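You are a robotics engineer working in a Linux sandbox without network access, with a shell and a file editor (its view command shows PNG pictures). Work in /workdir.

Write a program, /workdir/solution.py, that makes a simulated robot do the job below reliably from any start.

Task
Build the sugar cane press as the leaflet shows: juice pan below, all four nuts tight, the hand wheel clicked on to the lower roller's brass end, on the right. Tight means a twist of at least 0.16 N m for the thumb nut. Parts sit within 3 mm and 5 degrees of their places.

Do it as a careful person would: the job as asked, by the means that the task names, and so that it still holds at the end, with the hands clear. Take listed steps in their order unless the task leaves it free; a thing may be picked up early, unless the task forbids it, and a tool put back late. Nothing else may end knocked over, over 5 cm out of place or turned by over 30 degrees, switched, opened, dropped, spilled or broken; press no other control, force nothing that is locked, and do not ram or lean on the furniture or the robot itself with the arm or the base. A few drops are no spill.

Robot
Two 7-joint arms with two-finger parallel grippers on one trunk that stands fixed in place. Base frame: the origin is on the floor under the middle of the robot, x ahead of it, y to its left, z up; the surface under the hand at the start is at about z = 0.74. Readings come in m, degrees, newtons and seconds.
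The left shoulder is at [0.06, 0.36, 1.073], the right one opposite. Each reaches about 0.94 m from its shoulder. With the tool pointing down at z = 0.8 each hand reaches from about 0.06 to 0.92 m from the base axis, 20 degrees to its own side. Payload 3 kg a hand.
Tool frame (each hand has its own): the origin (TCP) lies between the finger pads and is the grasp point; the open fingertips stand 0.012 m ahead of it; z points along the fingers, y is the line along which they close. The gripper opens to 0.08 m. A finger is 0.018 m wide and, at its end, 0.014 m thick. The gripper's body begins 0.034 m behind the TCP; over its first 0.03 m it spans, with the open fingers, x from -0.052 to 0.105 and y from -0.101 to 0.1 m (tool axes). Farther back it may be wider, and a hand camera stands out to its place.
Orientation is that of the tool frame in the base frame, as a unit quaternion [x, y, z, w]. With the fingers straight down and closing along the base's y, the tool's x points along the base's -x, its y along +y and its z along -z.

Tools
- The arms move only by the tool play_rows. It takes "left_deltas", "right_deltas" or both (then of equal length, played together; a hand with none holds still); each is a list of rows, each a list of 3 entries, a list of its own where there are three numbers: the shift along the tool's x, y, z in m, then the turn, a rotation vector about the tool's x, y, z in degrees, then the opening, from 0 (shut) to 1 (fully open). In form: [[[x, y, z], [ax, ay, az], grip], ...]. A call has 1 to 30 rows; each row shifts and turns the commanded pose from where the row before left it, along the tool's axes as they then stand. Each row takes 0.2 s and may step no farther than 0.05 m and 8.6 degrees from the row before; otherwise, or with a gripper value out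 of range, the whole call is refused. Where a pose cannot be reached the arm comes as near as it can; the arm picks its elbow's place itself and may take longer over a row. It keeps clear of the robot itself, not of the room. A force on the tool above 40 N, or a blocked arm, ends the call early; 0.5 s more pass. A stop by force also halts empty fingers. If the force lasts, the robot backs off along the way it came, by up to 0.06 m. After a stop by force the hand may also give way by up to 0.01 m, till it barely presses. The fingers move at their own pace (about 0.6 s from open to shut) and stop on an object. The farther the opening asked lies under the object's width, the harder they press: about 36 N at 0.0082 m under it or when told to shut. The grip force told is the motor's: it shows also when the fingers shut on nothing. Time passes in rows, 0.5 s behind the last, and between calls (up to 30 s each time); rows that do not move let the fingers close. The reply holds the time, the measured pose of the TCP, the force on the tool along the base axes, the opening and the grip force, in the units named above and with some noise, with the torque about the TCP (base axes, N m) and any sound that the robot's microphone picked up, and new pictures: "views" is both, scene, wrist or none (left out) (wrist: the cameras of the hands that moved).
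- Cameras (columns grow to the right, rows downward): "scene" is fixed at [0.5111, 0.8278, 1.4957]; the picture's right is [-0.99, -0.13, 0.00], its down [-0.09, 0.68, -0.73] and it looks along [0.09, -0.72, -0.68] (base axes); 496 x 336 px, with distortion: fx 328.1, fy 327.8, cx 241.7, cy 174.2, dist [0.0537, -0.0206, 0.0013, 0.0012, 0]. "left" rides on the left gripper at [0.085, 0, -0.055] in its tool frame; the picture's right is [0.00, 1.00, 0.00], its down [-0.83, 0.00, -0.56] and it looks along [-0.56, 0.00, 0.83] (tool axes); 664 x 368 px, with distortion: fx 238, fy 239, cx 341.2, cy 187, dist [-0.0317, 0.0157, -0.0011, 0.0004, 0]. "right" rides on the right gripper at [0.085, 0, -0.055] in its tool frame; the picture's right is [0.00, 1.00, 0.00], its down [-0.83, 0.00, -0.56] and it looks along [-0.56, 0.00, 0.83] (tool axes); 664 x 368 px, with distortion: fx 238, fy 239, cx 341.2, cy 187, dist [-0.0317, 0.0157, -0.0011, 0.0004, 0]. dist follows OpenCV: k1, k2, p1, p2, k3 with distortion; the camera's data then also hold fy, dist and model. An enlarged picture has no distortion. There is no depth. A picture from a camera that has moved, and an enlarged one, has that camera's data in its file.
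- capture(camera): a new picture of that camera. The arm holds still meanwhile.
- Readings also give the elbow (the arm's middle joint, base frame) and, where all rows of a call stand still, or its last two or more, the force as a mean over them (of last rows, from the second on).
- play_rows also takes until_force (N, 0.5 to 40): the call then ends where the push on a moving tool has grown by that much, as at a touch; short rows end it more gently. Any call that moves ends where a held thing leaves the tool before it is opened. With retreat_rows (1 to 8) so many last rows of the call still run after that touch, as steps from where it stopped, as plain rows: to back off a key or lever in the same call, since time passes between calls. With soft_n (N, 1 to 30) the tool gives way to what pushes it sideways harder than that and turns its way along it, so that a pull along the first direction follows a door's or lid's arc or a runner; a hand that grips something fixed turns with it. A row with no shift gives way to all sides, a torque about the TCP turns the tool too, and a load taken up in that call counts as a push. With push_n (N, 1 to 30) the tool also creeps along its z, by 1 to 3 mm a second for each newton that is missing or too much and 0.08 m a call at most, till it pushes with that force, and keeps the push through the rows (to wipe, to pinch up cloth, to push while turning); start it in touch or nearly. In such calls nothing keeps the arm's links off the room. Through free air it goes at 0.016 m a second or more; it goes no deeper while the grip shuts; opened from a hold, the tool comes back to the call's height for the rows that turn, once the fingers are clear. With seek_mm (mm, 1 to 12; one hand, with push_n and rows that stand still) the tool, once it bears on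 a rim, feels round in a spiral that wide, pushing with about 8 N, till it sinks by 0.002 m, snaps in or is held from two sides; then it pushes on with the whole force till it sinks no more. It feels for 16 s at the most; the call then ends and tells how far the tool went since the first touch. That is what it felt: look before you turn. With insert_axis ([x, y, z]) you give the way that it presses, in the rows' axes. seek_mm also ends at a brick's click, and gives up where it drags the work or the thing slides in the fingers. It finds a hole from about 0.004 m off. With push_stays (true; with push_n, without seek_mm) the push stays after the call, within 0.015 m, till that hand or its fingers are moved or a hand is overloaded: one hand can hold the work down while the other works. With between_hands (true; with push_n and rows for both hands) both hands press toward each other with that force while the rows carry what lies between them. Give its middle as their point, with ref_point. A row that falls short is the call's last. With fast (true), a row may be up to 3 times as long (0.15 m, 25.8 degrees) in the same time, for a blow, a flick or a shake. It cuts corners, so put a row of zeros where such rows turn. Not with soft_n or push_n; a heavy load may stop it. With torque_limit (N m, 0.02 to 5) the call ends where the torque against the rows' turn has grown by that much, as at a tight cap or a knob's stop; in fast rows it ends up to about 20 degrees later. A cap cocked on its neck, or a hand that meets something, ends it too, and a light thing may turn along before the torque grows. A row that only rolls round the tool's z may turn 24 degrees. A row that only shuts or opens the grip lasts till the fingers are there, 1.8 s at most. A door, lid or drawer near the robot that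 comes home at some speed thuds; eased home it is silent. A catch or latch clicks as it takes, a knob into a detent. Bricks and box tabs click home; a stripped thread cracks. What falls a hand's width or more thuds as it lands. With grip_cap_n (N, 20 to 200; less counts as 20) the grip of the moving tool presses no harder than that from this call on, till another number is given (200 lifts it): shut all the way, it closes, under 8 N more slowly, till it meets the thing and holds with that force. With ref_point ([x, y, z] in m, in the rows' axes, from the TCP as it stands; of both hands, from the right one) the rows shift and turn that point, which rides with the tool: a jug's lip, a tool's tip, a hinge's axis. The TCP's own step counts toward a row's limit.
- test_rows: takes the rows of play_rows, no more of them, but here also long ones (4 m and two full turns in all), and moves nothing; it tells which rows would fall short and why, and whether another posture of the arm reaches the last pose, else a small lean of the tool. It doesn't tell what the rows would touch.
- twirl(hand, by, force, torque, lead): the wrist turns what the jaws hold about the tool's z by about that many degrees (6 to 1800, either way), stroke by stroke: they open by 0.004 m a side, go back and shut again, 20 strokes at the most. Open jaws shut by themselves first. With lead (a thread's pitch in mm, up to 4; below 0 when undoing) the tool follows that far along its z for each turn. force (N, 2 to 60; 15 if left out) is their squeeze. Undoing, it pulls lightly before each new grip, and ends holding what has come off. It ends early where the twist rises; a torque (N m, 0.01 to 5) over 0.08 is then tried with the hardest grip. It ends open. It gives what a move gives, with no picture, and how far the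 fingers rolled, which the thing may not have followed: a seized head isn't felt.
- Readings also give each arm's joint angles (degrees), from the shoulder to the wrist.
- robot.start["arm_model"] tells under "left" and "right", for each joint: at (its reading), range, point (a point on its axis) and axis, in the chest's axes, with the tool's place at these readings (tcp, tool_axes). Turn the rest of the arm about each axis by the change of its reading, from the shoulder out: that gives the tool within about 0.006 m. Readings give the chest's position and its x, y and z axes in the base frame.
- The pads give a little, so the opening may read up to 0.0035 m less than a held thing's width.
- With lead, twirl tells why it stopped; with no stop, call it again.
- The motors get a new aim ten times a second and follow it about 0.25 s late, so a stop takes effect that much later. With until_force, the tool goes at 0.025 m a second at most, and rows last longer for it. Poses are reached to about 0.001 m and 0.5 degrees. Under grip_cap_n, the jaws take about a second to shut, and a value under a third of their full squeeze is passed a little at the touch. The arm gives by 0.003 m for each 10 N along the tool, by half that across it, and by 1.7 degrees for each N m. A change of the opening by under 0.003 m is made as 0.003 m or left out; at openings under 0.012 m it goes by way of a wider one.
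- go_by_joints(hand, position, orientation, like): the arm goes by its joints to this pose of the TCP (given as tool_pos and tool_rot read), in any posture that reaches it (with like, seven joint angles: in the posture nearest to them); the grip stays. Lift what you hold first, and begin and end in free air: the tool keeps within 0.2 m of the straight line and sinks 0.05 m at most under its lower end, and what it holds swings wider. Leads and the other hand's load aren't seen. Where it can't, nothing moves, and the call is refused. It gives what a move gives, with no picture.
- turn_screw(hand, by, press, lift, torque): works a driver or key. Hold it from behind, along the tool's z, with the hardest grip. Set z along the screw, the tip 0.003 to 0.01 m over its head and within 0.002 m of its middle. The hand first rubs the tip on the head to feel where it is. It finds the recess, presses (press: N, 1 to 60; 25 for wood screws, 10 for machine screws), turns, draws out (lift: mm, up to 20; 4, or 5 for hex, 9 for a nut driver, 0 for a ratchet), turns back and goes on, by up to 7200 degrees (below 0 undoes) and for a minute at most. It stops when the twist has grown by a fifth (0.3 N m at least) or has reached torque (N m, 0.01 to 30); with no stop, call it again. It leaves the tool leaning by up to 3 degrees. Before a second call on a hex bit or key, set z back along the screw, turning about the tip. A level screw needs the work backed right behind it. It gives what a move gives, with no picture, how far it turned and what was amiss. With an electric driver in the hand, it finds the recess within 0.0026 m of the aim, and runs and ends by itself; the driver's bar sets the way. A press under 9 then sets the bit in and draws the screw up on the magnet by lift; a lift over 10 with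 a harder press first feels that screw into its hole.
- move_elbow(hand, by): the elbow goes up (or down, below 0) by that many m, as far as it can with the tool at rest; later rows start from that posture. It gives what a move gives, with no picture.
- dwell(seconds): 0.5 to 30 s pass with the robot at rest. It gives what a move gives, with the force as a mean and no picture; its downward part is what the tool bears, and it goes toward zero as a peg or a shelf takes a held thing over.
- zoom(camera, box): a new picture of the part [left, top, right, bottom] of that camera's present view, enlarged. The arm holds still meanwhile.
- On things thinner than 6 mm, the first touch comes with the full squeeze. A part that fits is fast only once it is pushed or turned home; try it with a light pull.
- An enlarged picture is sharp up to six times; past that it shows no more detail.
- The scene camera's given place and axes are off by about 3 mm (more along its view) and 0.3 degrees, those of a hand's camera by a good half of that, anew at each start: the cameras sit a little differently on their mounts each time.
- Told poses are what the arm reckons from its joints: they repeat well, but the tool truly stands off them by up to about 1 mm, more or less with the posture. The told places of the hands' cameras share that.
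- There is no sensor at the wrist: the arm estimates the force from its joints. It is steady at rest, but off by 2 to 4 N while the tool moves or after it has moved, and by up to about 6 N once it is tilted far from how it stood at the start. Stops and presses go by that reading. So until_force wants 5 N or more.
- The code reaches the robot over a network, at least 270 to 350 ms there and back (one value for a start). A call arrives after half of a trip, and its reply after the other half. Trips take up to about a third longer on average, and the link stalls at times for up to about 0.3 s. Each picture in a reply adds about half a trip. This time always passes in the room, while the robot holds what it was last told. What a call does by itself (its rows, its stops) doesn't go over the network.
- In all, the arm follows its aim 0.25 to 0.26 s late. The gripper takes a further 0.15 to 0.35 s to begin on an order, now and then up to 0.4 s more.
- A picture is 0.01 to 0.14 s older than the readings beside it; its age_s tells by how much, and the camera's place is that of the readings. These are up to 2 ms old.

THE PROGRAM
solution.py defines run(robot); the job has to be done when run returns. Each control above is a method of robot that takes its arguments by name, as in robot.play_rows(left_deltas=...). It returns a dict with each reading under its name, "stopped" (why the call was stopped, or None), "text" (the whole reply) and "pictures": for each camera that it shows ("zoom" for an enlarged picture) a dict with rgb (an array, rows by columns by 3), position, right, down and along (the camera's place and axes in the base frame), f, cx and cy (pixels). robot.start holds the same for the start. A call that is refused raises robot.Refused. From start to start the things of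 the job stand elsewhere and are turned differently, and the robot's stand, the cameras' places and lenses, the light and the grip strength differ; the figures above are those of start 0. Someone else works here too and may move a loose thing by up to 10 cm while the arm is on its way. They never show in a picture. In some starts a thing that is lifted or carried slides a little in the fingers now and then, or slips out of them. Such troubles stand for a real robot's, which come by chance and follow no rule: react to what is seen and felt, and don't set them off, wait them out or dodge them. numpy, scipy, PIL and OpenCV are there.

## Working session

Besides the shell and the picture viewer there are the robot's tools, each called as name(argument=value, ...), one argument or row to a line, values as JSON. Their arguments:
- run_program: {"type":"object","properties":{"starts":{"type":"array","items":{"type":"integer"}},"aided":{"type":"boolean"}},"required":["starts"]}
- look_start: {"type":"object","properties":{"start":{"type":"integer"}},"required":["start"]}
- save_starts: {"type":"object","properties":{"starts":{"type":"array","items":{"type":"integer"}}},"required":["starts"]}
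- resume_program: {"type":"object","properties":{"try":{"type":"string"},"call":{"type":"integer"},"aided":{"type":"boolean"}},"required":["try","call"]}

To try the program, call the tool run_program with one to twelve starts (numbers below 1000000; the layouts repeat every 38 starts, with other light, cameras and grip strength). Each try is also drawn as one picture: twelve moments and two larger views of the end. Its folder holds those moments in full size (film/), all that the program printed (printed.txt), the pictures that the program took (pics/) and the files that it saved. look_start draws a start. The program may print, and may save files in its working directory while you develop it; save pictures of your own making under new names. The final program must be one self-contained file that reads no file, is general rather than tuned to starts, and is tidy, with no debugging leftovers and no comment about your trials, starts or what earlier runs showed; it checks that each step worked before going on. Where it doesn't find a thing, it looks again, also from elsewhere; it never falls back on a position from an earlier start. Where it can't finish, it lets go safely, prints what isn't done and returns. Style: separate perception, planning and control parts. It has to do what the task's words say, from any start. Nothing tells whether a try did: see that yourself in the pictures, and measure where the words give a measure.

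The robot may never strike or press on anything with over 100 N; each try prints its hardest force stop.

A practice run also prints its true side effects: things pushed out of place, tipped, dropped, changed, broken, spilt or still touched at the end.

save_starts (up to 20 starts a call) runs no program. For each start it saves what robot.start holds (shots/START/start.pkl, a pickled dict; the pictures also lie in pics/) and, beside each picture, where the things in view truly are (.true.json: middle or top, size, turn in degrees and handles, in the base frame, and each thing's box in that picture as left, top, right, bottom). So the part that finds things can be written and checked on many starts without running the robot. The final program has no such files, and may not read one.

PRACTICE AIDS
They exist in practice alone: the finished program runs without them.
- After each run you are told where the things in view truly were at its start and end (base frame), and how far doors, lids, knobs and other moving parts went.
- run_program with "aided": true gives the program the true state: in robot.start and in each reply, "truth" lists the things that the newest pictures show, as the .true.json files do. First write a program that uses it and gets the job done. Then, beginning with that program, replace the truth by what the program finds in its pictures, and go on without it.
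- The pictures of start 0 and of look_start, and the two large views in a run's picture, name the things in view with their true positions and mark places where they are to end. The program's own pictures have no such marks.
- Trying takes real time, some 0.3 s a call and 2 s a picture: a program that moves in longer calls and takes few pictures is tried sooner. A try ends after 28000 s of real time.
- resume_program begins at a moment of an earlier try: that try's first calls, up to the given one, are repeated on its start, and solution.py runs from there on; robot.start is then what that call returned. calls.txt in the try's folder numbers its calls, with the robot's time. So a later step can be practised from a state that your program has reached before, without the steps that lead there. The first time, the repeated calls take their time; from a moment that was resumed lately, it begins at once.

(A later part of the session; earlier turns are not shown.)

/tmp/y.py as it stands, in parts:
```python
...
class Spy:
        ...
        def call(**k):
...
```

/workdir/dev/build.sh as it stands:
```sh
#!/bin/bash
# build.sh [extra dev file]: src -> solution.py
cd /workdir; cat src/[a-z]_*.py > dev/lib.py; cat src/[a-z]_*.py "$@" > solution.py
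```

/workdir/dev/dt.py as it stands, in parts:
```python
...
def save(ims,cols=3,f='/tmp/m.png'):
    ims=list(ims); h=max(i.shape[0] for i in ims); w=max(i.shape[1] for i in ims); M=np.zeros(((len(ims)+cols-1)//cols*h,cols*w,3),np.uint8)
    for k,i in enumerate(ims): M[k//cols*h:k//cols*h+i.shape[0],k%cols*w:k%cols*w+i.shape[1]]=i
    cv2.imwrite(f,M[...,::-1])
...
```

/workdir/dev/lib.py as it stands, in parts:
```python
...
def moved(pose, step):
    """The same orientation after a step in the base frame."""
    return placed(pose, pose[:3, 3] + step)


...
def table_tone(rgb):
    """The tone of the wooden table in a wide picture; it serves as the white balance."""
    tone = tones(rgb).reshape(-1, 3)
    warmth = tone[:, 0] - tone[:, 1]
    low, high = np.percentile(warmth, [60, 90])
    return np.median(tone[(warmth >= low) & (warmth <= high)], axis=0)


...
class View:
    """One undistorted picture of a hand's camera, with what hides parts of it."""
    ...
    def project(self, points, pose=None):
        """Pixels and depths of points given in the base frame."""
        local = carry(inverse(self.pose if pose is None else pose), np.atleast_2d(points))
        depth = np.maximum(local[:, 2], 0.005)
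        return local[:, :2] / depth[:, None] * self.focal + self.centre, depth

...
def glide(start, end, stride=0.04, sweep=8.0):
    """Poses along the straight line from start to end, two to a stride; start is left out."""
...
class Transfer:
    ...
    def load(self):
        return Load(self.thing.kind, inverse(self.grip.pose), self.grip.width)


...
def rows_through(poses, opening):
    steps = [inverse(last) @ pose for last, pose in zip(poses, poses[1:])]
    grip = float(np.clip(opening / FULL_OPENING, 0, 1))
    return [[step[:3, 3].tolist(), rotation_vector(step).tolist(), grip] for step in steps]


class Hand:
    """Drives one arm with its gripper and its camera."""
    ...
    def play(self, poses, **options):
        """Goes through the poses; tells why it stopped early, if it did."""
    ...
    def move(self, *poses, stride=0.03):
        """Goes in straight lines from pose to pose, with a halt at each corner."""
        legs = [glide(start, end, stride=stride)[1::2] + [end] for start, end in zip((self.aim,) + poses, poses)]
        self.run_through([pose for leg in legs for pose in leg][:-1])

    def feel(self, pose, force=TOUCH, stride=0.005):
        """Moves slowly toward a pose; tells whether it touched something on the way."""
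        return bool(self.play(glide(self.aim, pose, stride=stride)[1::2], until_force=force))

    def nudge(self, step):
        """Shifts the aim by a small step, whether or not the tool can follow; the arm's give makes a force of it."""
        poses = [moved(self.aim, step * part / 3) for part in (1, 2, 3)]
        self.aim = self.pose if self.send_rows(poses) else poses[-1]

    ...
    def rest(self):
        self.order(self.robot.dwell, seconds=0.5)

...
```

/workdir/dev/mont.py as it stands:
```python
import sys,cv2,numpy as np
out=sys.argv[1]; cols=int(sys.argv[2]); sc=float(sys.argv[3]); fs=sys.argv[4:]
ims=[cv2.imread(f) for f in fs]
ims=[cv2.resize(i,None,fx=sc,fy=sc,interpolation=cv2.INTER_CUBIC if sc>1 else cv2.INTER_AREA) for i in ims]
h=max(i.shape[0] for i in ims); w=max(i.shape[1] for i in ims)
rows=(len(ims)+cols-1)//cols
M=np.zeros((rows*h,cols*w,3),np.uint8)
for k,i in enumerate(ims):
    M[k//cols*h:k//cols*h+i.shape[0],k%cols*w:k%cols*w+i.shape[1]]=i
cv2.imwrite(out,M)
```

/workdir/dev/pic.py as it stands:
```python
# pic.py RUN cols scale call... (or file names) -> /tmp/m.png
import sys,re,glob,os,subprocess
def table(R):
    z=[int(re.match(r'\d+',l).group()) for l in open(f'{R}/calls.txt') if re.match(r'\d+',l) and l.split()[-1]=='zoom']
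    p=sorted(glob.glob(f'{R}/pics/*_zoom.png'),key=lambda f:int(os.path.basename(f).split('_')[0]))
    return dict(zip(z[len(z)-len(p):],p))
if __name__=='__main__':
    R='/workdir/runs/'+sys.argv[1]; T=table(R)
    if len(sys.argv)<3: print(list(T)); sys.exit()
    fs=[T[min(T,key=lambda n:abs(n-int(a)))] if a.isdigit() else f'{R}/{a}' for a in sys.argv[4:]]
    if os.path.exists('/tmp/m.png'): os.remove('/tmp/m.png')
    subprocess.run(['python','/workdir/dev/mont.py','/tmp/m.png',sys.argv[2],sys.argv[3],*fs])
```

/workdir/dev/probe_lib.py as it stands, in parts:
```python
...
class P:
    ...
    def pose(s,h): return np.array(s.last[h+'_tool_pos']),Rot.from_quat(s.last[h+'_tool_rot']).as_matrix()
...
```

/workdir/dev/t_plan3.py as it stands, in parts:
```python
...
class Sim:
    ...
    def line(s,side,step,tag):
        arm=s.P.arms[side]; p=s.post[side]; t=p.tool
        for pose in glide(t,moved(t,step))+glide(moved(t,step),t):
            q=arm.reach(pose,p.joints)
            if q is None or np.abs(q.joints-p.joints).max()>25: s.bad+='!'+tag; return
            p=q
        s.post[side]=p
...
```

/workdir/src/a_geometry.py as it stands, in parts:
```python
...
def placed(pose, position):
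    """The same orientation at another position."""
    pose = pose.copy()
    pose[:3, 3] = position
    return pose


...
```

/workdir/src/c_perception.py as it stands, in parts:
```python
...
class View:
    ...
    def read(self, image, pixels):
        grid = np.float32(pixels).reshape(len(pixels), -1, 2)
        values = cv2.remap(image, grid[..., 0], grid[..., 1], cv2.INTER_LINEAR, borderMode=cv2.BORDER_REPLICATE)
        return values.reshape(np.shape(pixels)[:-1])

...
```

View /tmp/m381.png

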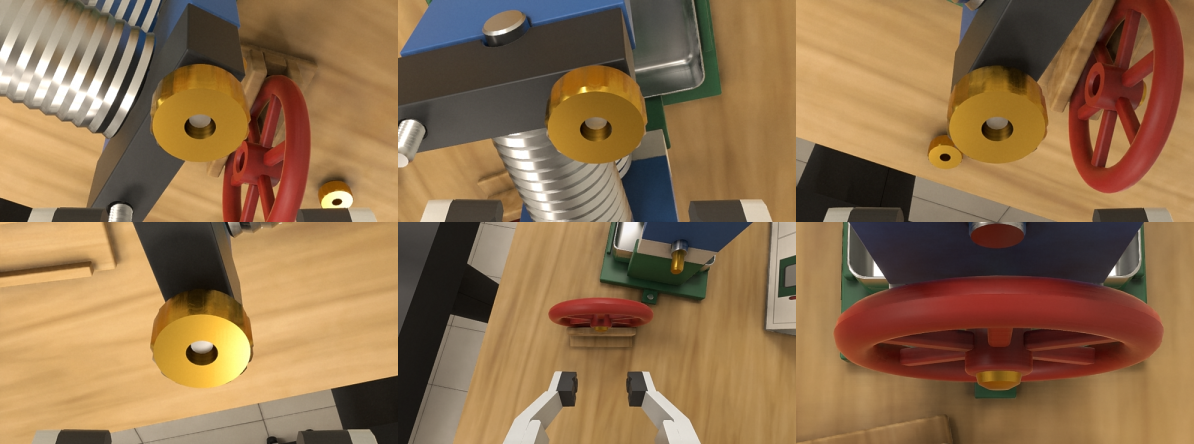

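View /tmp/m401.png

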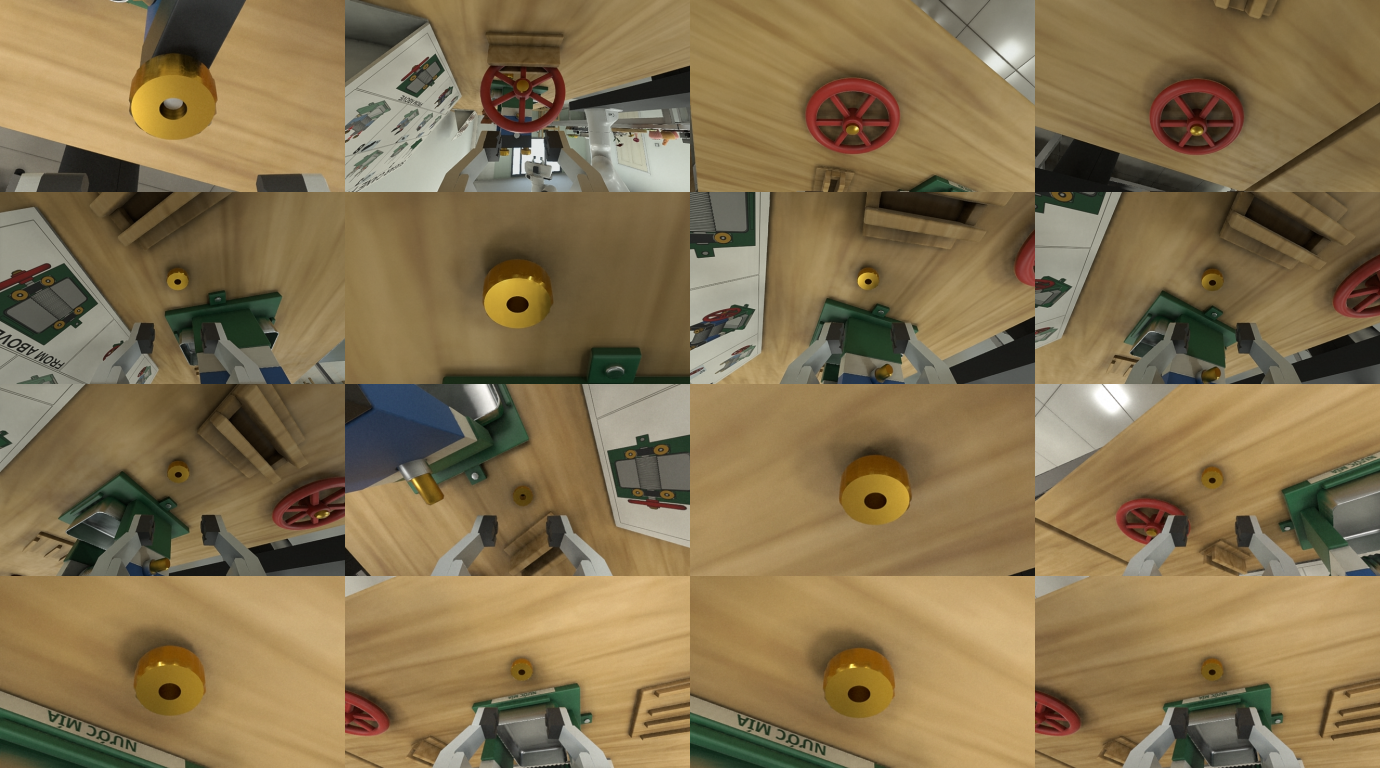

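View /tmp/m390.png

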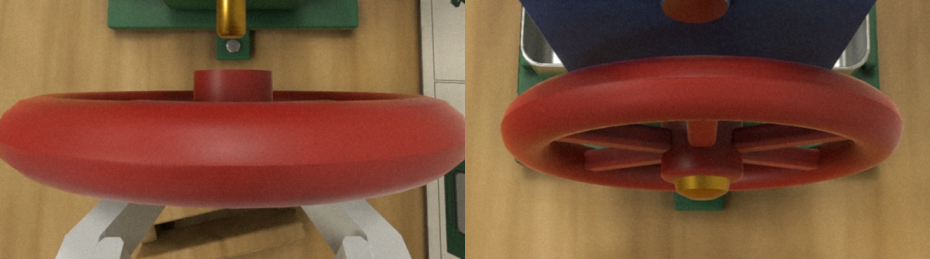

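```bash
cd /workdir; export OMP_NUM_THREADS=1; cat > dev/t_top.py <<'E'
# t_top.py RUN x y z half call... : top-down rectified views at height z -> /tmp/m.png
import sys,json
sys.path.insert(0,'/workdir/dev')
from lib import *
from pic import table
from PIL import Image
R='/workdir/runs/'+sys.argv[1]; T=table(R); x,y,z,h=map(float,sys.argv[2:6]); N=330; out=[]
for c in sys.argv[6:]:
    f=T[min(T,key=lambda n:abs(n-int(c)))]; d=json.load(open(f[:-4]+'.json')); rgb=np.array(Image.open(f).convert('RGB')); d['rgb']=rgb
    v=View(d,np.eye(4),table_tone(rgb),0.04)
    g=np.linspace(h,-h,N); P=np.array([(x+a,y+b,z) for a in g for b in g])
    px=v.project(P)[0].reshape(N,N,2).astype(np.float32)
    im=cv2.remap(rgb,px[...,0],px[...,1],cv2.INTER_LINEAR)
    for k in np.arange(-0.3,0.31,0.05):
        p=int((h-k)/(2*h)*N); cv2.line(im,(p,0),(p,N),(255,255,255),1); cv2.line(im,(0,p),(N,p),(255,255,255),1)
    cv2.putText(im,c,(5,18),0,0.6,(0,255,255),2); out.append(im)
    print(c,'tool',v.tool[:3,3].round(3),'x',v.tool[:3,0].round(2),'y',v.tool[:3,1].round(2),'z',v.tool[:3,2].round(2))
while len(out)%4: out.append(out[0]*0)
Image.fromarray(np.vstack([np.hstack(out[i:i+4]) for i in range(0,len(out),4)])).save('/tmp/m.png')
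E
python dev/t_top.py 046_start401 0.695 -0.06 0.752 0.13 40 284 290 296 305 320 335 352; sed -n 196,204p src/b_parts.py; sed -n 1,175p src/d_planning.py
```

```text
40 tool [0.634 0.041 1.065] x [0.91 0.   0.41] y [ 0. -1.  0.] z [ 0.41  0.   -0.91]
284 tool [ 0.478 -0.176  0.894] x [-0.85 -0.49 -0.21] y [-0.5   0.87 -0.01] z [ 0.18  0.1  -0.98]
290 tool [ 0.704 -0.009  0.831] x [-0.26 -0.96 -0.09] y [-0.97  0.26 -0.  ] z [ 0.02  0.08 -1.  ]
296 tool [ 0.651 -0.012  1.015] x [0.91 0.   0.41] y [ 0. -1. -0.] z [ 0.41  0.   -0.91]
305 tool [ 0.705 -0.008  0.831] x [ 0.42 -0.9  -0.09] y [-0.91 -0.42  0.  ] z [-0.04  0.08 -1.  ]
320 tool [ 0.704 -0.009  0.83 ] x [ 0.64 -0.76 -0.08] y [-0.77 -0.64  0.  ] z [-0.05  0.06 -1.  ]
335 tool [ 0.705 -0.009  0.831] x [ 0.82 -0.57 -0.08] y [-0.57 -0.82 -0.  ] z [-0.07  0.05 -1.  ]
352 tool [ 0.704 -0.01   0.834] x [0.39 0.84 0.37] y [ 0.91 -0.42  0.  ] z [ 0.16  0.34 -0.93]

# What a part stands in at the start, in the part's own axes.
STANDS = {WHEEL: np.vstack([shell((-0.05, 0.05), (-0.033, 0.037), (-0.065, -0.058), gap=0.008),
                            shell((-0.05, 0.05), (-0.017, 0.021), (-0.058, -0.031), gap=0.008)]),
          **dict.fromkeys(ROLLERS, np.vstack([shell((-0.03, 0.03), (-0.06, 0.06), (-0.030, -0.022), gap=0.008),
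                                              shell((-0.025, 0.025), (-0.046, 0.046), (-0.022, -0.014), gap=0.008)]))}

# The hand, in tool axes: the camera's mount, and boxes and rods round what can touch.
CAMERA = shift(0.085, 0, -0.055) @ turn(Y, -34.29) @ turn(Z, 90)


# ============================================================================
# Planning
# ============================================================================

TRAVEL_MARGIN = 0.010   # room kept round the hand on its way
WORK_MARGIN = 0.003     # room kept round it where it takes or seats a part
WRIST_BEND = 14         # a straighter wrist than this swings about
GOOD_ENOUGH = 1.5       # the cost of a transfer that leaves nothing to wish for
HOVER = 0.075           # height from which a part is looked at and taken
STROKE = 0.010          # how far a part that tips easily is dragged in one go


def pointing(heading, tilt=0.0):
    """The tool pointing down. At heading 180 its camera is on the far side, and a tilt leans it back."""
    return turn(Z, heading) @ turn(Y, tilt + 180)


def lean_and_heading(pose):
    """Splits an orientation into a lean from straight down (a rotation vector) and a heading."""
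    axis = np.cross(-Z, pose[:3, 2])
    lean = axis / (np.linalg.norm(axis) + 1e-12) * angle_between(-Z, pose[:3, 2])
    return lean, bearing_of(-(turn(lean, -1) @ pose)[:3, 0])


def glide(start, end, stride=0.04, sweep=8.0):
    """Poses along the straight line from start to end, two to a stride; start is left out."""
    (first_lean, first_heading), (last_lean, last_heading) = lean_and_heading(start), lean_and_heading(end)
    spin = wrap(last_heading - first_heading)
    count = 2 * int(1 + max(distance(start, end) / stride,
                            np.hypot(spin, np.linalg.norm(last_lean - first_lean)) / sweep))
    return [placed(turn(first_lean + (last_lean - first_lean) * part) @ pointing(first_heading + spin * part),
                   start[:3, 3] + (end[:3, 3] - start[:3, 3]) * part) for part in np.arange(1, count + 1) / count]


# ---- The arms ------------------------------------------------------------------

@dataclass
class Posture:
    joints: np.ndarray
    tool: np.ndarray
    points: np.ndarray   # a point on each joint's axis
    axes: np.ndarray


class Arm:
    """The joint model of one arm, kept clear of its limits and of a straight elbow."""

    def __init__(self, model, chest):
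        self.home = np.array(model["at"])
        self.low, self.high = (np.array(model["range"]) + (8, -8)).T
        self.low[3] = 42
        self.points = carry(chest, model["point"])
        self.axes = np.array(model["axis"]) @ chest[:3, :3].T
        self.tool = shift(*model["tcp"])
        self.tool[:3, :3] = Rotation.from_matrix(np.array(model["tool_axes"]).T).as_matrix()
        self.tool = chest @ self.tool
        self.shoulder = self.points[0]

    def posture(self, joints):
        rotation, offset, points, axes = np.eye(3), np.zeros(3), [], []
        for point, axis, angle in zip(self.points, self.axes, np.radians(joints - self.home)):
            points.append(rotation @ point + offset)
            axes.append(rotation @ axis)
            rotation = rotation @ cv2.Rodrigues(axis * angle)[0]
            offset = points[-1] - rotation @ point
        tool = shift(*offset)
        tool[:3, :3] = rotation
        return Posture(joints, tool @ self.tool, np.array(points), np.array(axes))

    def reach(self, pose, joints, rounds=8):
        """The posture near these joints that puts the tool at the pose, or None."""
        for _ in range(rounds):
            posture = self.posture(joints)
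            miss = np.concatenate([pose[:3, 3] - posture.tool[:3, 3],
                                   0.3 * cv2.Rodrigues(pose[:3, :3] @ posture.tool[:3, :3].T)[0][:, 0]])
            if np.linalg.norm(miss) < 0.0006:
                return posture if np.all((joints > self.low) & (joints < self.high)) else None
            effect = np.vstack([np.cross(posture.axes, posture.tool[:3, 3] - posture.points).T, 0.3 * posture.axes.T])
            step = np.degrees(effect.T @ np.linalg.solve(effect @ effect.T + 2e-5 * np.eye(6), miss))
            joints = joints + step * min(1.0, 15 / np.abs(step).max())
            joints[3] = max(joints[3], self.low[3] - 5)
        return None

    def may_reach(self, pose):
        """A quick test of whether the wrist would lie within the arm's length."""
        return np.linalg.norm(carry(pose, (0, 0, -FLANGE)) - self.shoulder) < 0.81

    def reach_afresh(self, pose):
        """The same from an easy posture turned toward the pose; for a leaning tool, also with the forearm rolled."""
        found, toward, sense = [], bearing_of(pose[:3, 3] - self.shoulder), self.axes[0, 2]
        for swivel, roll, bend in ((0, 0, 65), (20, -100, 40), (-20, 100, 40)):
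            joints = np.array([(toward - swivel) * sense, 20, swivel * sense, 105, roll * sense, bend, -45])
            easy = self.posture(joints)
            across = (inverse(easy.tool) @ pose)[:2, :2]
            spin = np.degrees(np.arctan2(across[1, 0] - across[0, 1], across[0, 0] + across[1, 1]))
            joints[6] = np.clip(joints[6] + spin * np.sign(easy.axes[6] @ easy.tool[:3, 2]), self.low[6], self.high[6])
            found += filter(None, [self.reach(pose, joints, rounds=25)])
            if angle_between(-Z, pose[:3, 2]) < 28 or (found and found[-1].joints[5] > 20):
                break
        return min(found, key=self.strain, default=None)

    def strain(self, posture):
        """Grows as the posture nears a joint's limit or the wrist lies straight."""
        slack = np.minimum(posture.joints - self.low, self.high - posture.joints)
        return float(np.sum(np.clip(1 - slack / 25, 0, 1)) + np.clip(1 - posture.joints[5] / 25, 0, 1.5))


# ---- What is in the way --------------------------------------------------------

def box_gap(balls, limits):
    """The least distance from the balls to any of the boxes; below zero, how deep they reach in."""
    limits = np.asarray(limits)
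    beyond = np.maximum(limits[..., 0] - balls[:, None, :3], balls[:, None, :3] - limits[..., 1])
    gaps = np.sqrt((np.maximum(beyond, 0) ** 2).sum(axis=2)) + np.minimum(beyond.max(axis=2), 0)
    return (gaps.min(axis=1) - balls[:, 3]).min(initial=1.0)


def rod_gap(balls, start, end, radius):
    line, offsets = np.subtract(end, start), balls[:, :3] - start
    along = np.clip(offsets @ line / (line @ line), 0, 1)
    return (np.linalg.norm(offsets - along[:, None] * line, axis=1) - balls[:, 3]).min(initial=1.0) - radius


@functools.lru_cache(maxsize=64)
def hand_shape(opening):
    """The boxes round the hand, and the corners of those round its body and round its fingers."""
    fingers = finger_boxes(opening)
    body, tips = (np.vstack([box(*limits) for limits in boxes]) for boxes in (HAND_BOXES, fingers))
    camera = np.vstack([box(*((at - radius, at + radius) for at in end))
                        for *ends, radius in HAND_RODS[:1] for end in ends])
    return np.array(HAND_BOXES + fingers), np.vstack([body, camera]), tips


@dataclass
class Load:
    """A part in the fingers."""
    kind: Kind
    pose: np.ndarray   # in tool axes
    width: float       # of what the fingers close on


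class Room:
    """Measures the gaps between a hand and the things, the table and the wall."""

    def __init__(self, balls, wall):
        self.balls, self.wall = balls, wall
        self.tree = cKDTree(balls[:, :3])

    def near(self, pose, centre, radius):
        """The balls round a point, in the axes of the pose."""
        return carry_balls(inverse(pose), self.balls[self.tree.query_ball_point(carry(pose, centre), radius)])

    def hand_gap(self, tool, opening):
        """The least gap round the hand; gaps over 0.03 are not told apart."""
        boxes, body, tips = hand_shape(opening)
        balls = self.near(tool, (0, 0, -0.11), 0.20)
        balls = balls[(balls[:, 2] < 0.045) & (np.abs(balls[:, 0] - 0.03) < 0.115) & (np.abs(balls[:, 1]) < 0.135)]
        body, tips = carry(tool, body), carry(tool, tips)
        gap = min(0.03, body[:, 2].min() - TABLE, (tips[:, 2].min() - TABLE) * 2.5, self.wall - body[:, 0].max())
        if len(balls) == 0:
            return gap
        return min(gap, box_gap(balls, boxes), *(rod_gap(balls, *limits) for limits in HAND_RODS))

    def wrist_gap(self, posture):
        elbow, wrist, flange = posture.points[3], posture.points[4], carry(posture.tool, (0, 0, -FLANGE))
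        motor, housing = wrist - 0.045 * posture.axes[5], wrist + 0.08 * posture.axes[5]
        rods = (wrist, flange, 0.056), (motor, housing, 0.056), (housing, elbow, 0.056), (wrist, elbow, 0.075)
        balls = self.near(np.eye(4), wrist, 0.3)
        return min(*(rod_gap(balls, *limits) for limits in rods),
                   min(wrist[2], housing[2]) - 0.08 - TABLE, self.wall - wrist[0] - 0.07)

    def part_gap(self, kind, pose):
        """The gap round the box that encloses a part; the table is left out."""
```

View /tmp/m.png

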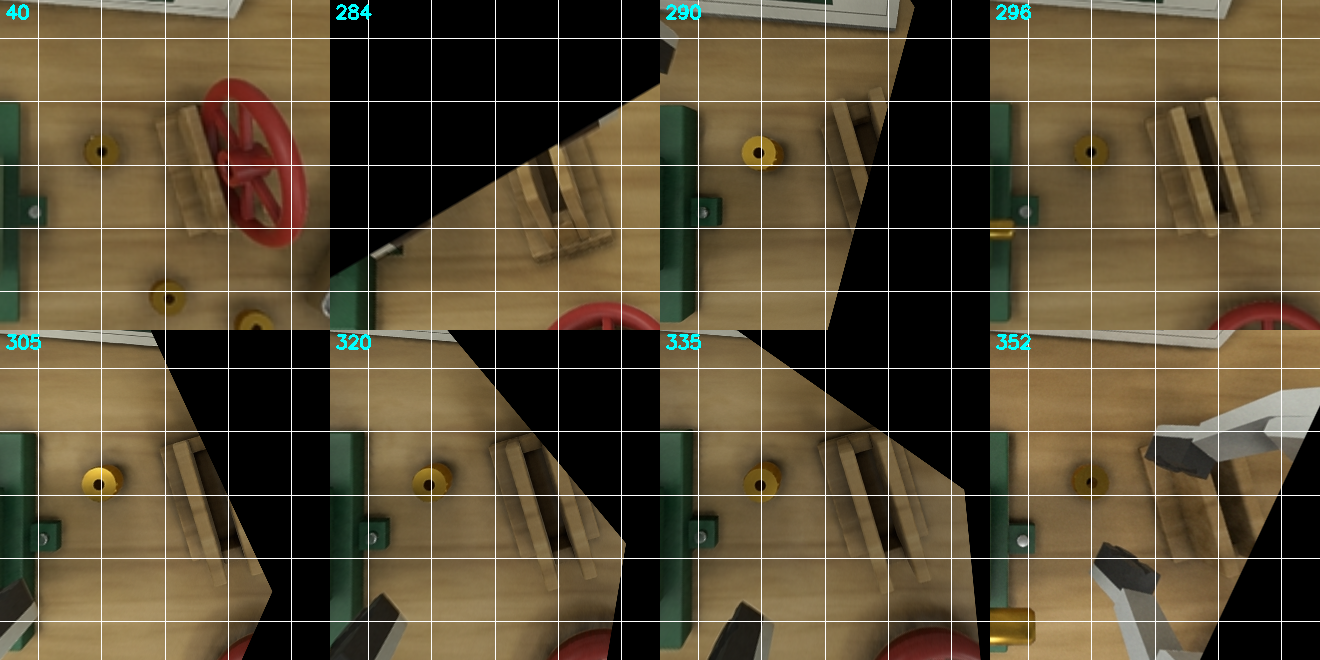

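```bash
cd /workdir; export OMP_NUM_THREADS=1; sed -n 204,230p src/b_parts.py; sed -n 175,300p src/d_planning.py | sed -n 1,20p; grep -n "^class Scene" -A75 src/d_planning.py; awk '($1>=290 && $1<=293)||($1>=305&&$1<=308)||($1>=320&&$1<=323)||($1>=335&&$1<=338)||($1>=352&&$1<=356)' runs/046_start401/calls.txt | tr '\n' ';'
```

```text
CAMERA = shift(0.085, 0, -0.055) @ turn(Y, -34.29) @ turn(Z, 90)
FLANGE = 0.207
HAND_BOXES = [
    ((-0.021, 0.021), (-0.103, 0.103), (-0.060, -0.034)),
    ((-0.029, 0.029), (-0.103, 0.103), (-0.150, -0.060)),
    ((-0.047, 0.047), (-0.047, 0.047), (-0.150, -0.100)),
    ((0.0, 0.092), (-0.030, 0.030), (-0.150, -0.108)),
    ((-0.053, -0.025), (-0.045, 0.045), (-0.086, -0.044)),
]
HAND_RODS = [
    ((0.093, -0.002, -0.067), (0.093, 0.002, -0.067), 0.019),
    ((0.084, 0, -0.073), (0.030, 0, -0.094), 0.0065),
    ((0, 0, -0.160), (0, 0, -0.240), 0.052),
]


def finger_boxes(opening):
    steps = (0.0095, 0.0145, (-0.010, 0.012)), (0.011, 0.021, (-0.017, -0.010)), (0.012, 0.027, (-0.034, -0.017))
    return [((-wide, wide), tuple(sorted((side * opening / 2, side * (opening / 2 + thick)))), along)
            for side in SIDES for wide, thick, along in steps]
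        """The gap round the box that encloses a part; the table is left out."""
        centres, radii = kind.balls[:, :3], kind.balls[:, 3:]
        limits = np.column_stack([(centres - radii).min(axis=0), (centres + radii).max(axis=0)])
        return box_gap(self.near(pose, (0, 0, 0), np.abs(limits).max() * 1.5 + 0.03), [limits])

    def elbow_room(self, thing):
        """How far the nearest other thing is from the air just over a part."""
        return self.tree.query((*thing.position[:2], TABLE + 0.06))[0]

    def lets_see(self, tool, thing):
        """Whether nothing stands between the hand's camera and a part."""
        eye = (tool @ CAMERA)[:3, 3]
        line = (eye - thing.position) / np.linalg.norm(eye - thing.position)
        return rod_gap(self.balls, eye, thing.position + line * (0.6 * thing.kind.length + 0.015), 0.012) > 0

    def load_gap(self, tool, load):
        pose = tool @ load.pose
        balls = carry_balls(pose, load.kind.balls)
        return min(self.part_gap(load.kind, pose), (balls[:, 2] - balls[:, 3]).min() - TABLE)

396:class Scene:
397-    """What is known of the table."""
398-
399-    def __init__(self):
400-        self.frame = None
401-        self.leaflet = None
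402-        self.things = []
403-        self.stands = {}                   # poses of the wheel in its holder and of the rollers in their rest
404-        self.holder_turned = False
405-        self.strangers = np.zeros((0, 4))  # balls round things that have no part in the job
406-        self.ground = np.zeros((0, 3))     # middles of patches of the table top
407-
408-    def loose(self, kind=None):
409-        return [thing for thing in self.things if not thing.seated and kind in (None, thing.kind)]
410-
411-    def outlines(self, *without):
412-        """A group of balls for each known thing."""
413-        fixed = [carry_balls(pose, kind.balls)
414-                 for kind, pose in ((FRAME, self.frame), (LEAFLET, self.leaflet)) if pose is not None]
415-        stands = [carry_balls(pose, STANDS[kind]) for kind, pose in self.stands.items()]
416-        return fixed + stands + [thing.balls() for thing in self.things if thing not in without]
417-
418-    def room(self, *without):
419-        wall = np.inf if self.leaflet is None else self.leaflet[0, 3] + 0.19
420-        return Room(np.vstack([self.strangers] + self.outlines(*without)), wall)
421-
422-    def is_on_table(self, point):
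423-        x, y, _ = carry(inverse(self.frame), point)
424-        abreast = self.ground[np.abs(self.ground[:, 1] - point[1]) < 0.25, 0]
425-        behind_edge = point[0] > abreast.min() - GROUND_STEP / 2 if len(abreast) else x > -0.42
426-        return behind_edge and x < 0.28 and abs(y) < 0.8 and (abs(x) > 0.088 or abs(y) > 0.085)
427-
428-    def is_backdrop(self, tool, thing):
429-        """Whether the hand's camera would see a part, even a tall one, against the table."""
430-        eye = (tool @ CAMERA)[:3, 3]
431-        top = np.array([*thing.position[:2], TABLE + min(thing.kind.length, 0.085)])
432-        return self.is_on_table(top + (top - eye) * (top[2] - TABLE) / max(eye[2] - top[2], 0.01))
433-
434-    def missing(self):
435-        return [kind for kind in LOOSE_KINDS if sum(thing.kind is kind for thing in self.things) < kind.count]
436-
437-    def add(self, finds):
438-        """Takes in new finds. Of two in one place, or of too many of a kind, the surer ones stay."""
439-        things = [thing for thing in self.things if thing.seated]
440-        for thing in sorted(self.loose() + finds, key=lambda thing: -thing.sureness):
441-            wanted = sum(other.kind is thing.kind for other in things) < thing.kind.count
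442-            if wanted and not any(distance(thing.pose, other.pose) < 0.45 * (thing.kind.size + other.kind.size)
443-                                  for other in things if not other.seated):
444-                things.append(thing)
445-        self.things = things
446-
447-    def note_stands(self):
448-        for thing in self.loose():
449-            if thing.kind in STANDS and abs(thing.position[2] - TABLE - thing.kind.rests[0][2, 3]) < 0.002:
450-                self.stands[thing.kind] = shift(*thing.position) @ turn(Z, bearing_of(thing.pose[:3, 1]) - 90)
451-
452-    def has_ground(self, point):
453-        return np.linalg.norm((self.ground - point)[:, :2], axis=1).min(initial=1.0) < 2 * GROUND_STEP
454-
455-    def free_spots(self, radius, spacing, near, *without):
456-        """Middles of free circles on the table.
457-
458-        The roomy ones near a place come first, as far as they are within both arms' reach and well away from the edge.
459-        """
460-        def on_ground(points, reach):
461-            patches = cKDTree(self.ground).query_ball_point(points, reach, return_length=True)
462-            return patches / np.pi * (GROUND_STEP / reach) ** 2
463-
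464-        points = self.ground[on_ground(self.ground, radius) > 0.9]
465-        clearance = cKDTree(self.room(*without).balls[:, :2]).query(points[:, :2])[0] - radius
466-        farthest = np.hypot(points[:, 0] - 0.06, np.abs(points[:, 1]) + 0.36)
467-        merit = (np.minimum(clearance, 0.07) - 0.05 * np.linalg.norm(points - near, axis=1)
468-                 - 0.2 * np.clip(farthest - 0.74, 0, 0.2) + 0.12 * on_ground(points, 0.1))
469-        merit[(clearance < 0.012) | (np.linalg.norm(points - self.frame[:3, 3], axis=1) < 0.15 + radius)] = -np.inf
470-        while merit.max(initial=-np.inf) > -np.inf:
471-            point = points[np.argmax(merit)]
290 1046.9 s zoom;291 1048.3 s play_rows;292 1052.0 s play_rows;293 1054.9 s play_rows;305 1075.1 s zoom;306 1076.5 s play_rows;307 1079.5 s play_rows;308 1083.0 s play_rows;320 1102.3 s zoom;321 1103.6 s play_rows;322 1106.2 s play_rows;323 1109.7 s play_rows;335 1128.9 s zoom;336 1130.2 s play_rows;337 1133.0 s play_rows;338 1136.5 s play_rows;352 1169.0 s zoom;353 1170.5 s play_rows;354 1173.2 s play_rows;355 1174.6 s play_rows;356 1176.2 s play_rows;
```

```bash
cd /workdir; export OMP_NUM_THREADS=1; python - <<'E'
import sys,json
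sys.path.insert(0,'/workdir/dev')
from lib import *
from pic import table
from PIL import Image
T=table('/workdir/runs/046_start401'); out=[]
for c in (290,305,320,335):
    f=T[c]; d=json.load(open(f[:-4]+'.json')); d['rgb']=np.array(Image.open(f).convert('RGB'))
    out.append(View(d,np.eye(4),table_tone(d['rgb']),0.04).tool.round(6).tolist())
open('/tmp/y.py','w').write('''
OUT=%r
def run(robot):
    s=robot.start
    side=min(("left","right"),key=lambda k:np.linalg.norm(np.array(s[k+"_tool_pos"])-(0.704,-0.009,0.8)))
    s["pictures"]={side:None}
    h=Hand(robot,side,None); print(side,h.pose[:3,3],h.width,h.joints)
    last={}
    old=h.read
    def rd(r): last.update(r); old(r)
    h.read=rd
    for i,o in enumerate(OUT):
        o=np.array(o); o[:3,:3]=Rotation.from_matrix(o[:3,:3]).as_matrix()
        if i:
            h.move(moved(o,Z*0.13),moved(o,-Z*0.03))
        h.rest(); F0=h.force.copy(); M0=np.array(last[side+"_moment"])
        st=h.feel(moved(o,-Z*0.075))
        print(i,st,h.pose[:3,3],"F",h.force-F0,"M",np.array(last[side+"_moment"])-M0,h.joints,last["text"][:300])
        if st:
            h.nudge(-Z*0.003); h.rest(); F=h.force-F0; M=np.array(last[side+"_moment"])-M0
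            r=np.cross(F,M)/(F@F)
            print("  pressed",h.pose[:3,3],F.round(1),M.round(2),"at",(h.pose[:3,3]+r).round(3),"tool",(r@h.pose[:3,:3]).round(3))
        robot.capture(camera=side); robot.capture(camera="scene")
        h.move(moved(o,Z*0.13))
''' % out)
E
dev/build.sh /tmp/y.py; tail -3 solution.py
```

```text
            print("  pressed",h.pose[:3,3],F.round(1),M.round(2),"at",(h.pose[:3,3]+r).round(3),"tool",(r@h.pose[:3,:3]).round(3))
        robot.capture(camera=side); robot.capture(camera="scene")
        h.move(moved(o,Z*0.13))
```

resume_program(
  try="runs/046_start401",
  call=291,
)

```text
start 401: the program ran to its end; ended at 1097 s after 31 calls; force stops 0; side effects: none; picture: runs/047_start401/film.png
truly, at the start (base frame, m): juice pan middle [0.625, -0.252, 0.755], turned 60.0 degrees; bottom bearing middle [0.554, 0.533, 0.751], turned -132.0 degrees; bottom bearing middle [0.486, 0.375, 0.751], turned 132.0 degrees; spacer bearing middle [0.495, 0.272, 0.765], turned 14.0 degrees; spacer bearing middle [0.438, 0.098, 0.765], turned -175.0 degrees; clamp bearing middle [0.499, -0.031, 0.756], turned 82.0 degrees; clamp bearing middle [0.769, 0.235, 0.756], turned 22.0 degrees; drive roller middle [0.632, 0.364, 0.77], turned -176.0 degrees; plain roller middle [0.711, 0.384, 0.77], turned -176.0 degrees; thumb nut middle [0.705, -0.01, 0.748], turned -167.0 degrees; thumb nut middle [0.59, -0.063, 0.748], turned 71.0 degrees; thumb nut middle [0.566, -0.131, 0.748], turned 98.0 degrees; thumb nut middle [0.474, -0.199, 0.748], turned 102.0 degrees; hand wheel middle [0.696, -0.104, 0.805], turned 107.0 degrees; wheel holder middle [0.695, -0.1, 0.757], turned -73.0 degrees; roller rest middle [0.669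, 0.38, 0.748], turned -85.0 degrees
truly, at the end (base frame, m): juice pan middle [0.656, 0.141, 0.767], turned 90.0 degrees; bottom bearing middle [0.657, 0.201, 0.821], turned 90.0 degrees; bottom bearing middle [0.658, 0.078, 0.821], turned 90.0 degrees; spacer bearing middle [0.657, 0.203, 0.857], turned 90.0 degrees; spacer bearing middle [0.657, 0.077, 0.857], turned -90.0 degrees; clamp bearing middle [0.657, 0.078, 0.898], turned 90.0 degrees; clamp bearing middle [0.658, 0.202, 0.898], turned -90.0 degrees; drive roller middle [0.658, 0.126, 0.832], turned 180.0 degrees; plain roller middle [0.658, 0.14, 0.882], turned 180.0 degrees; thumb nut middle [0.706, -0.009, 0.748], turned -168.0 degrees; thumb nut middle [0.687, 0.078, 0.923], turned 85.0 degrees; thumb nut middle [0.627, 0.078, 0.923], turned 112.0 degrees; thumb nut middle [0.687, 0.202, 0.923], turned 137.0 degrees; hand wheel middle [0.528, -0.15, 0.755], turned -60.0 degrees; wheel holder middle [0.695, -0.1, 0.757], turned -73.0 degrees; leaflet middle [0.926, 0.085, 0.873], turned -94.0 degrees
right [ 0.7049 -0.0109  0.8024] 0.0393 [ 56.3  59.9 -38.8  79.7  47.3  53.1 -70.9]
0 True [ 0.7079 -0.0071  0.7706] F [0.  0.2 0.2] M [ 0.1  -0.04 -0.03] [ 54.6  63.2 -36.2  77.5  47.8  49.9 -70.6] clock: 1052.5
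left_tool_pos: [0.3409, 0.6409, 1.0923]
left_tool_rot: [0.383, 0.924, -0.002, 0.001]
left_force: [-0.6, 0.4, 1.0]
left_moment: [0.15, -0.09, -0.04]
left_grip_width: 0.0406
left_grip_force: 0.1
left_joint angles: [-47.3, -27.2, 2.0, 143.0, 1.2, 64.5, -91.0]
left_elbow: [0.014, 0.3059, 1
  pressed [ 0.7088 -0.0065  0.7702] [-0.8  0.6  0.5] [-0.02 -0.08 -0.08] at [ 0.702 -0.066  0.831] tool [ 0.052 -0.01  -0.066]
1 True [ 0.7089 -0.0055  0.7658] F [-2.8  0.2 -1.5] M [-0.12 -0.24  0.04] [  49.1   63.1  -30.4   73.4   41.4   53.2 -107.4] clock: 1066.1
left_tool_pos: [0.3414, 0.6409, 1.0919]
left_tool_rot: [0.383, 0.924, -0.002, 0.001]
left_force: [-0.8, 2.0, -0.4]
left_moment: [-0.11, 0.01, -0.05]
left_grip_width: 0.0406
left_grip_force: 0.0
left_joint angles: [-47.3, -27.2, 2.0, 143.0, 1.2, 64.5, -91.0]
left_elbow: [0.014, 0.3059, 
  pressed [ 0.7096 -0.0051  0.7659] [-2.3  0.3 -2.2] [-0.08 -0.08  0.06] at [0.694 0.026 0.786] tool [-0.036  0.001 -0.017]
2 True [ 0.7076 -0.0071  0.7662] F [-2.3  1.   3. ] M [ 0.   -0.33 -0.02] [  47.5   62.6  -28.1   72.7   37.1   53.8 -120.2] clock: 1078.5
left_tool_pos: [0.341, 0.6406, 1.0923]
left_tool_rot: [0.383, 0.924, -0.002, 0.001]
left_force: [2.3, 1.8, 0.6]
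left_moment: [0.07, 0.29, 0.16]
left_grip_width: 0.0406
left_grip_force: 0.1
left_joint angles: [-47.2, -27.3, 2.0, 143.0, 1.2, 64.5, -91.0]
left_elbow: [0.014, 0.3059, 1.391
  pressed [ 0.7085 -0.0064  0.7661] [-3.4 -1.1  1.6] [ 0.21 -0.36 -0.04] at [0.749 0.007 0.861] tool [ 0.009 -0.041 -0.095]
3 True [ 0.7078 -0.0067  0.7655] F [ 2.4 -2.1 -2.5] M [ 0.14  0.36 -0.02] [  45.5   62.6  -25.8   71.2   33.8   55.  -133.2] clock: 1091.0
left_tool_pos: [0.3406, 0.6408, 1.092]
left_tool_rot: [0.383, 0.924, -0.002, 0.001]
left_force: [1.2, 3.1, -2.4]
left_moment: [-0.13, 0.33, -0.01]
left_grip_width: 0.0406
left_grip_force: 0.0
left_joint angles: [-47.2, -27.2, 2.0, 143.0, 1.2, 64.5, -91.0]
left_elbow: [0.014, 0.3059, 1.
  pressed [ 0.7086 -0.0062  0.7653] [ 2.1 -2.5 -2.4] [0.17 0.24 0.03] at [ 0.739 -0.035  0.822] tool [ 0.037  0.005 -0.06 ]
```

```bash
cd /workdir; cp dev/solution_v4.py solution.py; ls -d runs/* | tail -2
```

```text
runs/046_start403
runs/047_start401
```

```bash
cd /workdir; cat > /tmp/y.py <<'E'

def run(robot):
    s=robot.start; side="right"
    s["pictures"]={side:None}
    h=Hand(robot,side,None); print(side,h.pose[:3,3],h.width,h.joints,s["right_elbow"])
    last={}
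    old=h.read
    def rd(r): last.update(r); old(r)
    h.read=rd
    goal=placed(h.pose,(0.704,-0.009,0.756))
    print(robot.test_rows(right_deltas=rows_through([h.aim]+glide(h.aim,goal,stride=0.005)[1::2],h.opening))["text"])
    print(repr(h.play(glide(h.aim,goal,stride=0.005)[1::2],until_force=7)))
    print(last["stopped"]); print(last["text"][300:])
    robot.capture(camera="scene")
    h.move(moved(h.aim,Z*0.035))
    for by in (0.06,):
        r=robot.move_elbow(hand=side,by=by); h.read(r); h.aim=h.pose; print(h.joints,r["right_elbow"],r["stopped"])
        print(repr(h.play(glide(h.aim,goal,stride=0.005)[1::2],until_force=7)),h.pose[:3,3],h.joints)
E
dev/build.sh /tmp/y.py
```

```text
(no output)
```

resume_program(
  try="runs/046_start401",
  call=291,
)

```text
start 401: the program ran to its end; ended at 1059 s after 6 calls; force stops 0; side effects: none; picture: runs/048_start401/film.png
truly, at the start (base frame, m): juice pan middle [0.625, -0.252, 0.755], turned 60.0 degrees; bottom bearing middle [0.554, 0.533, 0.751], turned -132.0 degrees; bottom bearing middle [0.486, 0.375, 0.751], turned 132.0 degrees; spacer bearing middle [0.495, 0.272, 0.765], turned 14.0 degrees; spacer bearing middle [0.438, 0.098, 0.765], turned -175.0 degrees; clamp bearing middle [0.499, -0.031, 0.756], turned 82.0 degrees; clamp bearing middle [0.769, 0.235, 0.756], turned 22.0 degrees; drive roller middle [0.632, 0.364, 0.77], turned -176.0 degrees; plain roller middle [0.711, 0.384, 0.77], turned -176.0 degrees; thumb nut middle [0.705, -0.01, 0.748], turned -167.0 degrees; thumb nut middle [0.59, -0.063, 0.748], turned 71.0 degrees; thumb nut middle [0.566, -0.131, 0.748], turned 98.0 degrees; thumb nut middle [0.474, -0.199, 0.748], turned 102.0 degrees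; hand wheel middle [0.696, -0.104, 0.805], turned 107.0 degrees; wheel holder middle [0.695, -0.1, 0.757], turned -73.0 degrees; roller rest middle [0.669, 0.38, 0.748], turned -85.0 degrees
truly, at the end (base frame, m): juice pan middle [0.656, 0.141, 0.767], turned 90.0 degrees; bottom bearing middle [0.657, 0.201, 0.821], turned 90.0 degrees; bottom bearing middle [0.658, 0.078, 0.821], turned 90.0 degrees; spacer bearing middle [0.657, 0.203, 0.857], turned 90.0 degrees; spacer bearing middle [0.657, 0.077, 0.857], turned -90.0 degrees; clamp bearing middle [0.657, 0.078, 0.898], turned 90.0 degrees; clamp bearing middle [0.658, 0.202, 0.898], turned -90.0 degrees; drive roller middle [0.658, 0.126, 0.832], turned 180.0 degrees; plain roller middle [0.658, 0.14, 0.882], turned 180.0 degrees; thumb nut middle [0.705, -0.01, 0.748], turned -167.0 degrees; thumb nut middle [0.687, 0.078, 0.923], turned 85.0 degrees; thumb nut middle [0.627, 0.078, 0.923], turned 112.0 degrees; thumb nut middle [0.687, 0.202, 0.923], turned 137.0 degrees; hand wheel middle [0.528, -0.15, 0.755], turned -60.0 degrees; wheel holder middle [0.695, -0.1, 0.757], turned -73.0 degrees; leaflet middle [0.926, 0.085, 0.873], turned -94.0 degrees
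right [ 0.7049 -0.0109  0.8024] 0.0393 [ 56.3  59.9 -38.8  79.7  47.3  53.1 -70.9] [0.2731, -0.134, 1.1761]
every row is in reach
'stopped in row 10 (right hand): the arm was blocked (forearm on something outside); the commanded pose is now the measured one'
stopped in row 10 (right hand): the arm was blocked (forearm on something outside); the commanded pose is now the measured one

right_tool_pos: [0.7041, -0.0117, 0.7796]
right_tool_rot: [-0.606, 0.794, 0.027, 0.043]
right_force: [1.2, -0.4, 2.5]
right_moment: [0.39, 0.05, 0.02]
right_grip_width: 0.0393
right_grip_force: 0.1
right_joint angles: [55.1, 61.2, -36.4, 80.0, 47.8, 49.8, -71.6]
right_elbow: [0.277, -0.135, 1.167]
right joints allow a turn about the tool's z of: [190.0, -180.0]
the right forearm leant on something, up to 45 N
chest position: [-0.0, 0.0, 1.073]
chest axes: [[1.0, 0.0, -0.0001], [0.0, 1.0, 0.0], [0.0001, 0.0, 1.0]]
hardest press of base, trunk or arm so far: 44 N
stops so far: 1
stopped in row 10 (right hand): the arm was blocked (forearm on something outside); the commanded pose is now the measured one
[ 40.   50.5 -15.3  83.5  22.2  44.5 -59.8] [0.3001, -0.1872, 1.2132] None
'' [ 0.704  -0.0086  0.7557] [ 38.4  57.8 -13.3  79.   22.5  42.5 -59.7]
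```

```bash
cd /workdir; cp dev/solution_v4.py solution.py; sed -n 195,292p src/d_planning.py; ls runs/048_start401/pics
```

```text
def follow(arm, room, joints, poses, opening, margin, load, least_bend):
    """The last posture of a way through the poses, or None where one is blocked or out of reach."""
    for pose in poses[::-1]:
        if room.hand_gap(pose, opening) < margin or (load and room.load_gap(pose, load) < margin):
            return None
    posture = None
    for pose in poses:
        posture = arm.reach(pose, joints)
        if (posture is None or np.abs(posture.joints - joints).max() > 20 or posture.joints[5] < least_bend
                or room.wrist_gap(posture) < margin):
            return None
        joints = posture.joints
    return posture


def routes(arm, room, joints, start, end, opening, load=None):
    """Free ways from start to end, the low and direct ones first, each as (poses, last posture).

    A way may rise first, may bow toward the shoulder and may stand the tool upright in its middle.
    """
    gap = min(min(room.hand_gap(pose, opening), room.load_gap(pose, load) if load else 1.0) for pose in (start, end))
    margin = min(TRAVEL_MARGIN, gap - 0.3 * abs(gap))
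    goal = arm.reach_afresh(end)
    if goal is None:
        return
    (first_lean, first_heading), (last_lean, last_heading) = lean_and_heading(start), lean_and_heading(end)
    spin = wrap(last_heading - first_heading)
    if abs(joints[6] + spin * np.sign(goal.axes[6, 2]) - goal.joints[6]) > 180:
        spin -= 360 * np.sign(spin)
    least_bend = min(WRIST_BEND, joints[5] - 3, goal.joints[5] - 3)
    rises = [0.0] + list(np.arange(max(start[2, 3], end[2, 3]), TABLE + 0.42, 0.035))
    for height, bow, kept in itertools.product(rises, (0, 0.07, 0.16), (1, 0.5, 0)):
        first, last = (moved(pose, Z * max(height - pose[2, 3], 0)) for pose in (start, end))
        corners = [start, first, last, end]
        for part in (2 / 3, 1 / 3):
            place = first[:3, 3] + (last - first)[:3, 3] * part
            inward = (arm.shoulder - place) * (1, 1, 0)
            lean = turn(first_lean + (last_lean - first_lean) * part, kept)
            corners.insert(2, placed(lean @ pointing(first_heading + spin * part),
                                     place + inward / np.linalg.norm(inward) * bow))
        legs = [glide(a, b) for a, b in zip(corners, corners[1:])]
        rise, sink = (leg + leg[-1:] * 2 if distance(a, b) else []
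                      for leg, a, b in ((legs[0], start, first), (legs[4], last, end)))
        poses = rise + legs[1] + legs[2] + legs[3] + [last] * 2 * bool(sink) + sink[:-2]
        posture = follow(arm, room, joints, poses, opening, margin, load, least_bend)
        if posture is not None:
            yield poses, posture


def ways_home(arm, room, posture, opening, load):
    """Free ways from a posture to the open air before the shoulder, with no spin of the tool."""
    home = placed(pointing(lean_and_heading(posture.tool)[1]), arm.shoulder + (0.42, 0, 0.02))
    return routes(arm, room, posture.joints, posture.tool, home, opening, load)


HEADINGS = (180, 150, -150, 120, -120, 90, -90, 45, -45, 0)


def viewpoints(point, span, tilts=(24, 10, 38, 0), headings=HEADINGS, above=10):
    """Tool poses from which the camera sees a point from that far, so many degrees above the picture's middle."""
    for tilt, heading in itertools.product(tilts, headings):
        tool = pointing(heading, tilt)
        camera = tool @ CAMERA @ turn(X, above)
        yield placed(tool, point - span * camera[:3, 2] - camera[:3, 3])


# ---- Ways to hold a part, and its places in the press --------------------------

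@dataclass
class Grip:
    pose: np.ndarray     # of the tool, in the part's axes
    width: float         # of what the fingers close on
    awkwardness: float
    seats: bool = True   # whether it is good for seating, or only for moving the part about
    hangs: bool = False  # whether the part has to hang straight down from it


@dataclass
class Handling:
    grips: list
    symmetries: list     # turns of the part that change nothing
    seats: list          # its places, in the frame's axes
    entry: np.ndarray    # from a seat to where the part is lined up with it
    lays: list           # poses in which it is set down to be taken again
    halfway: list = ()   # the same for a part that is being turned over
    touches: list = ()   # points over which a fingertip can drag it
    tippy: bool = False  # whether it tips when the fingertip gets near its edge
    short: float = 0.0   # how far before its seat the hand may let go

    def __post_init__(self):
        self.grips.sort(key=lambda grip: grip.awkwardness)


def both_ways(*sizes):
    return sorted({sign * size for size in sizes for sign in SIDES}, key=abs)


346_scene.json
346_scene.png
```

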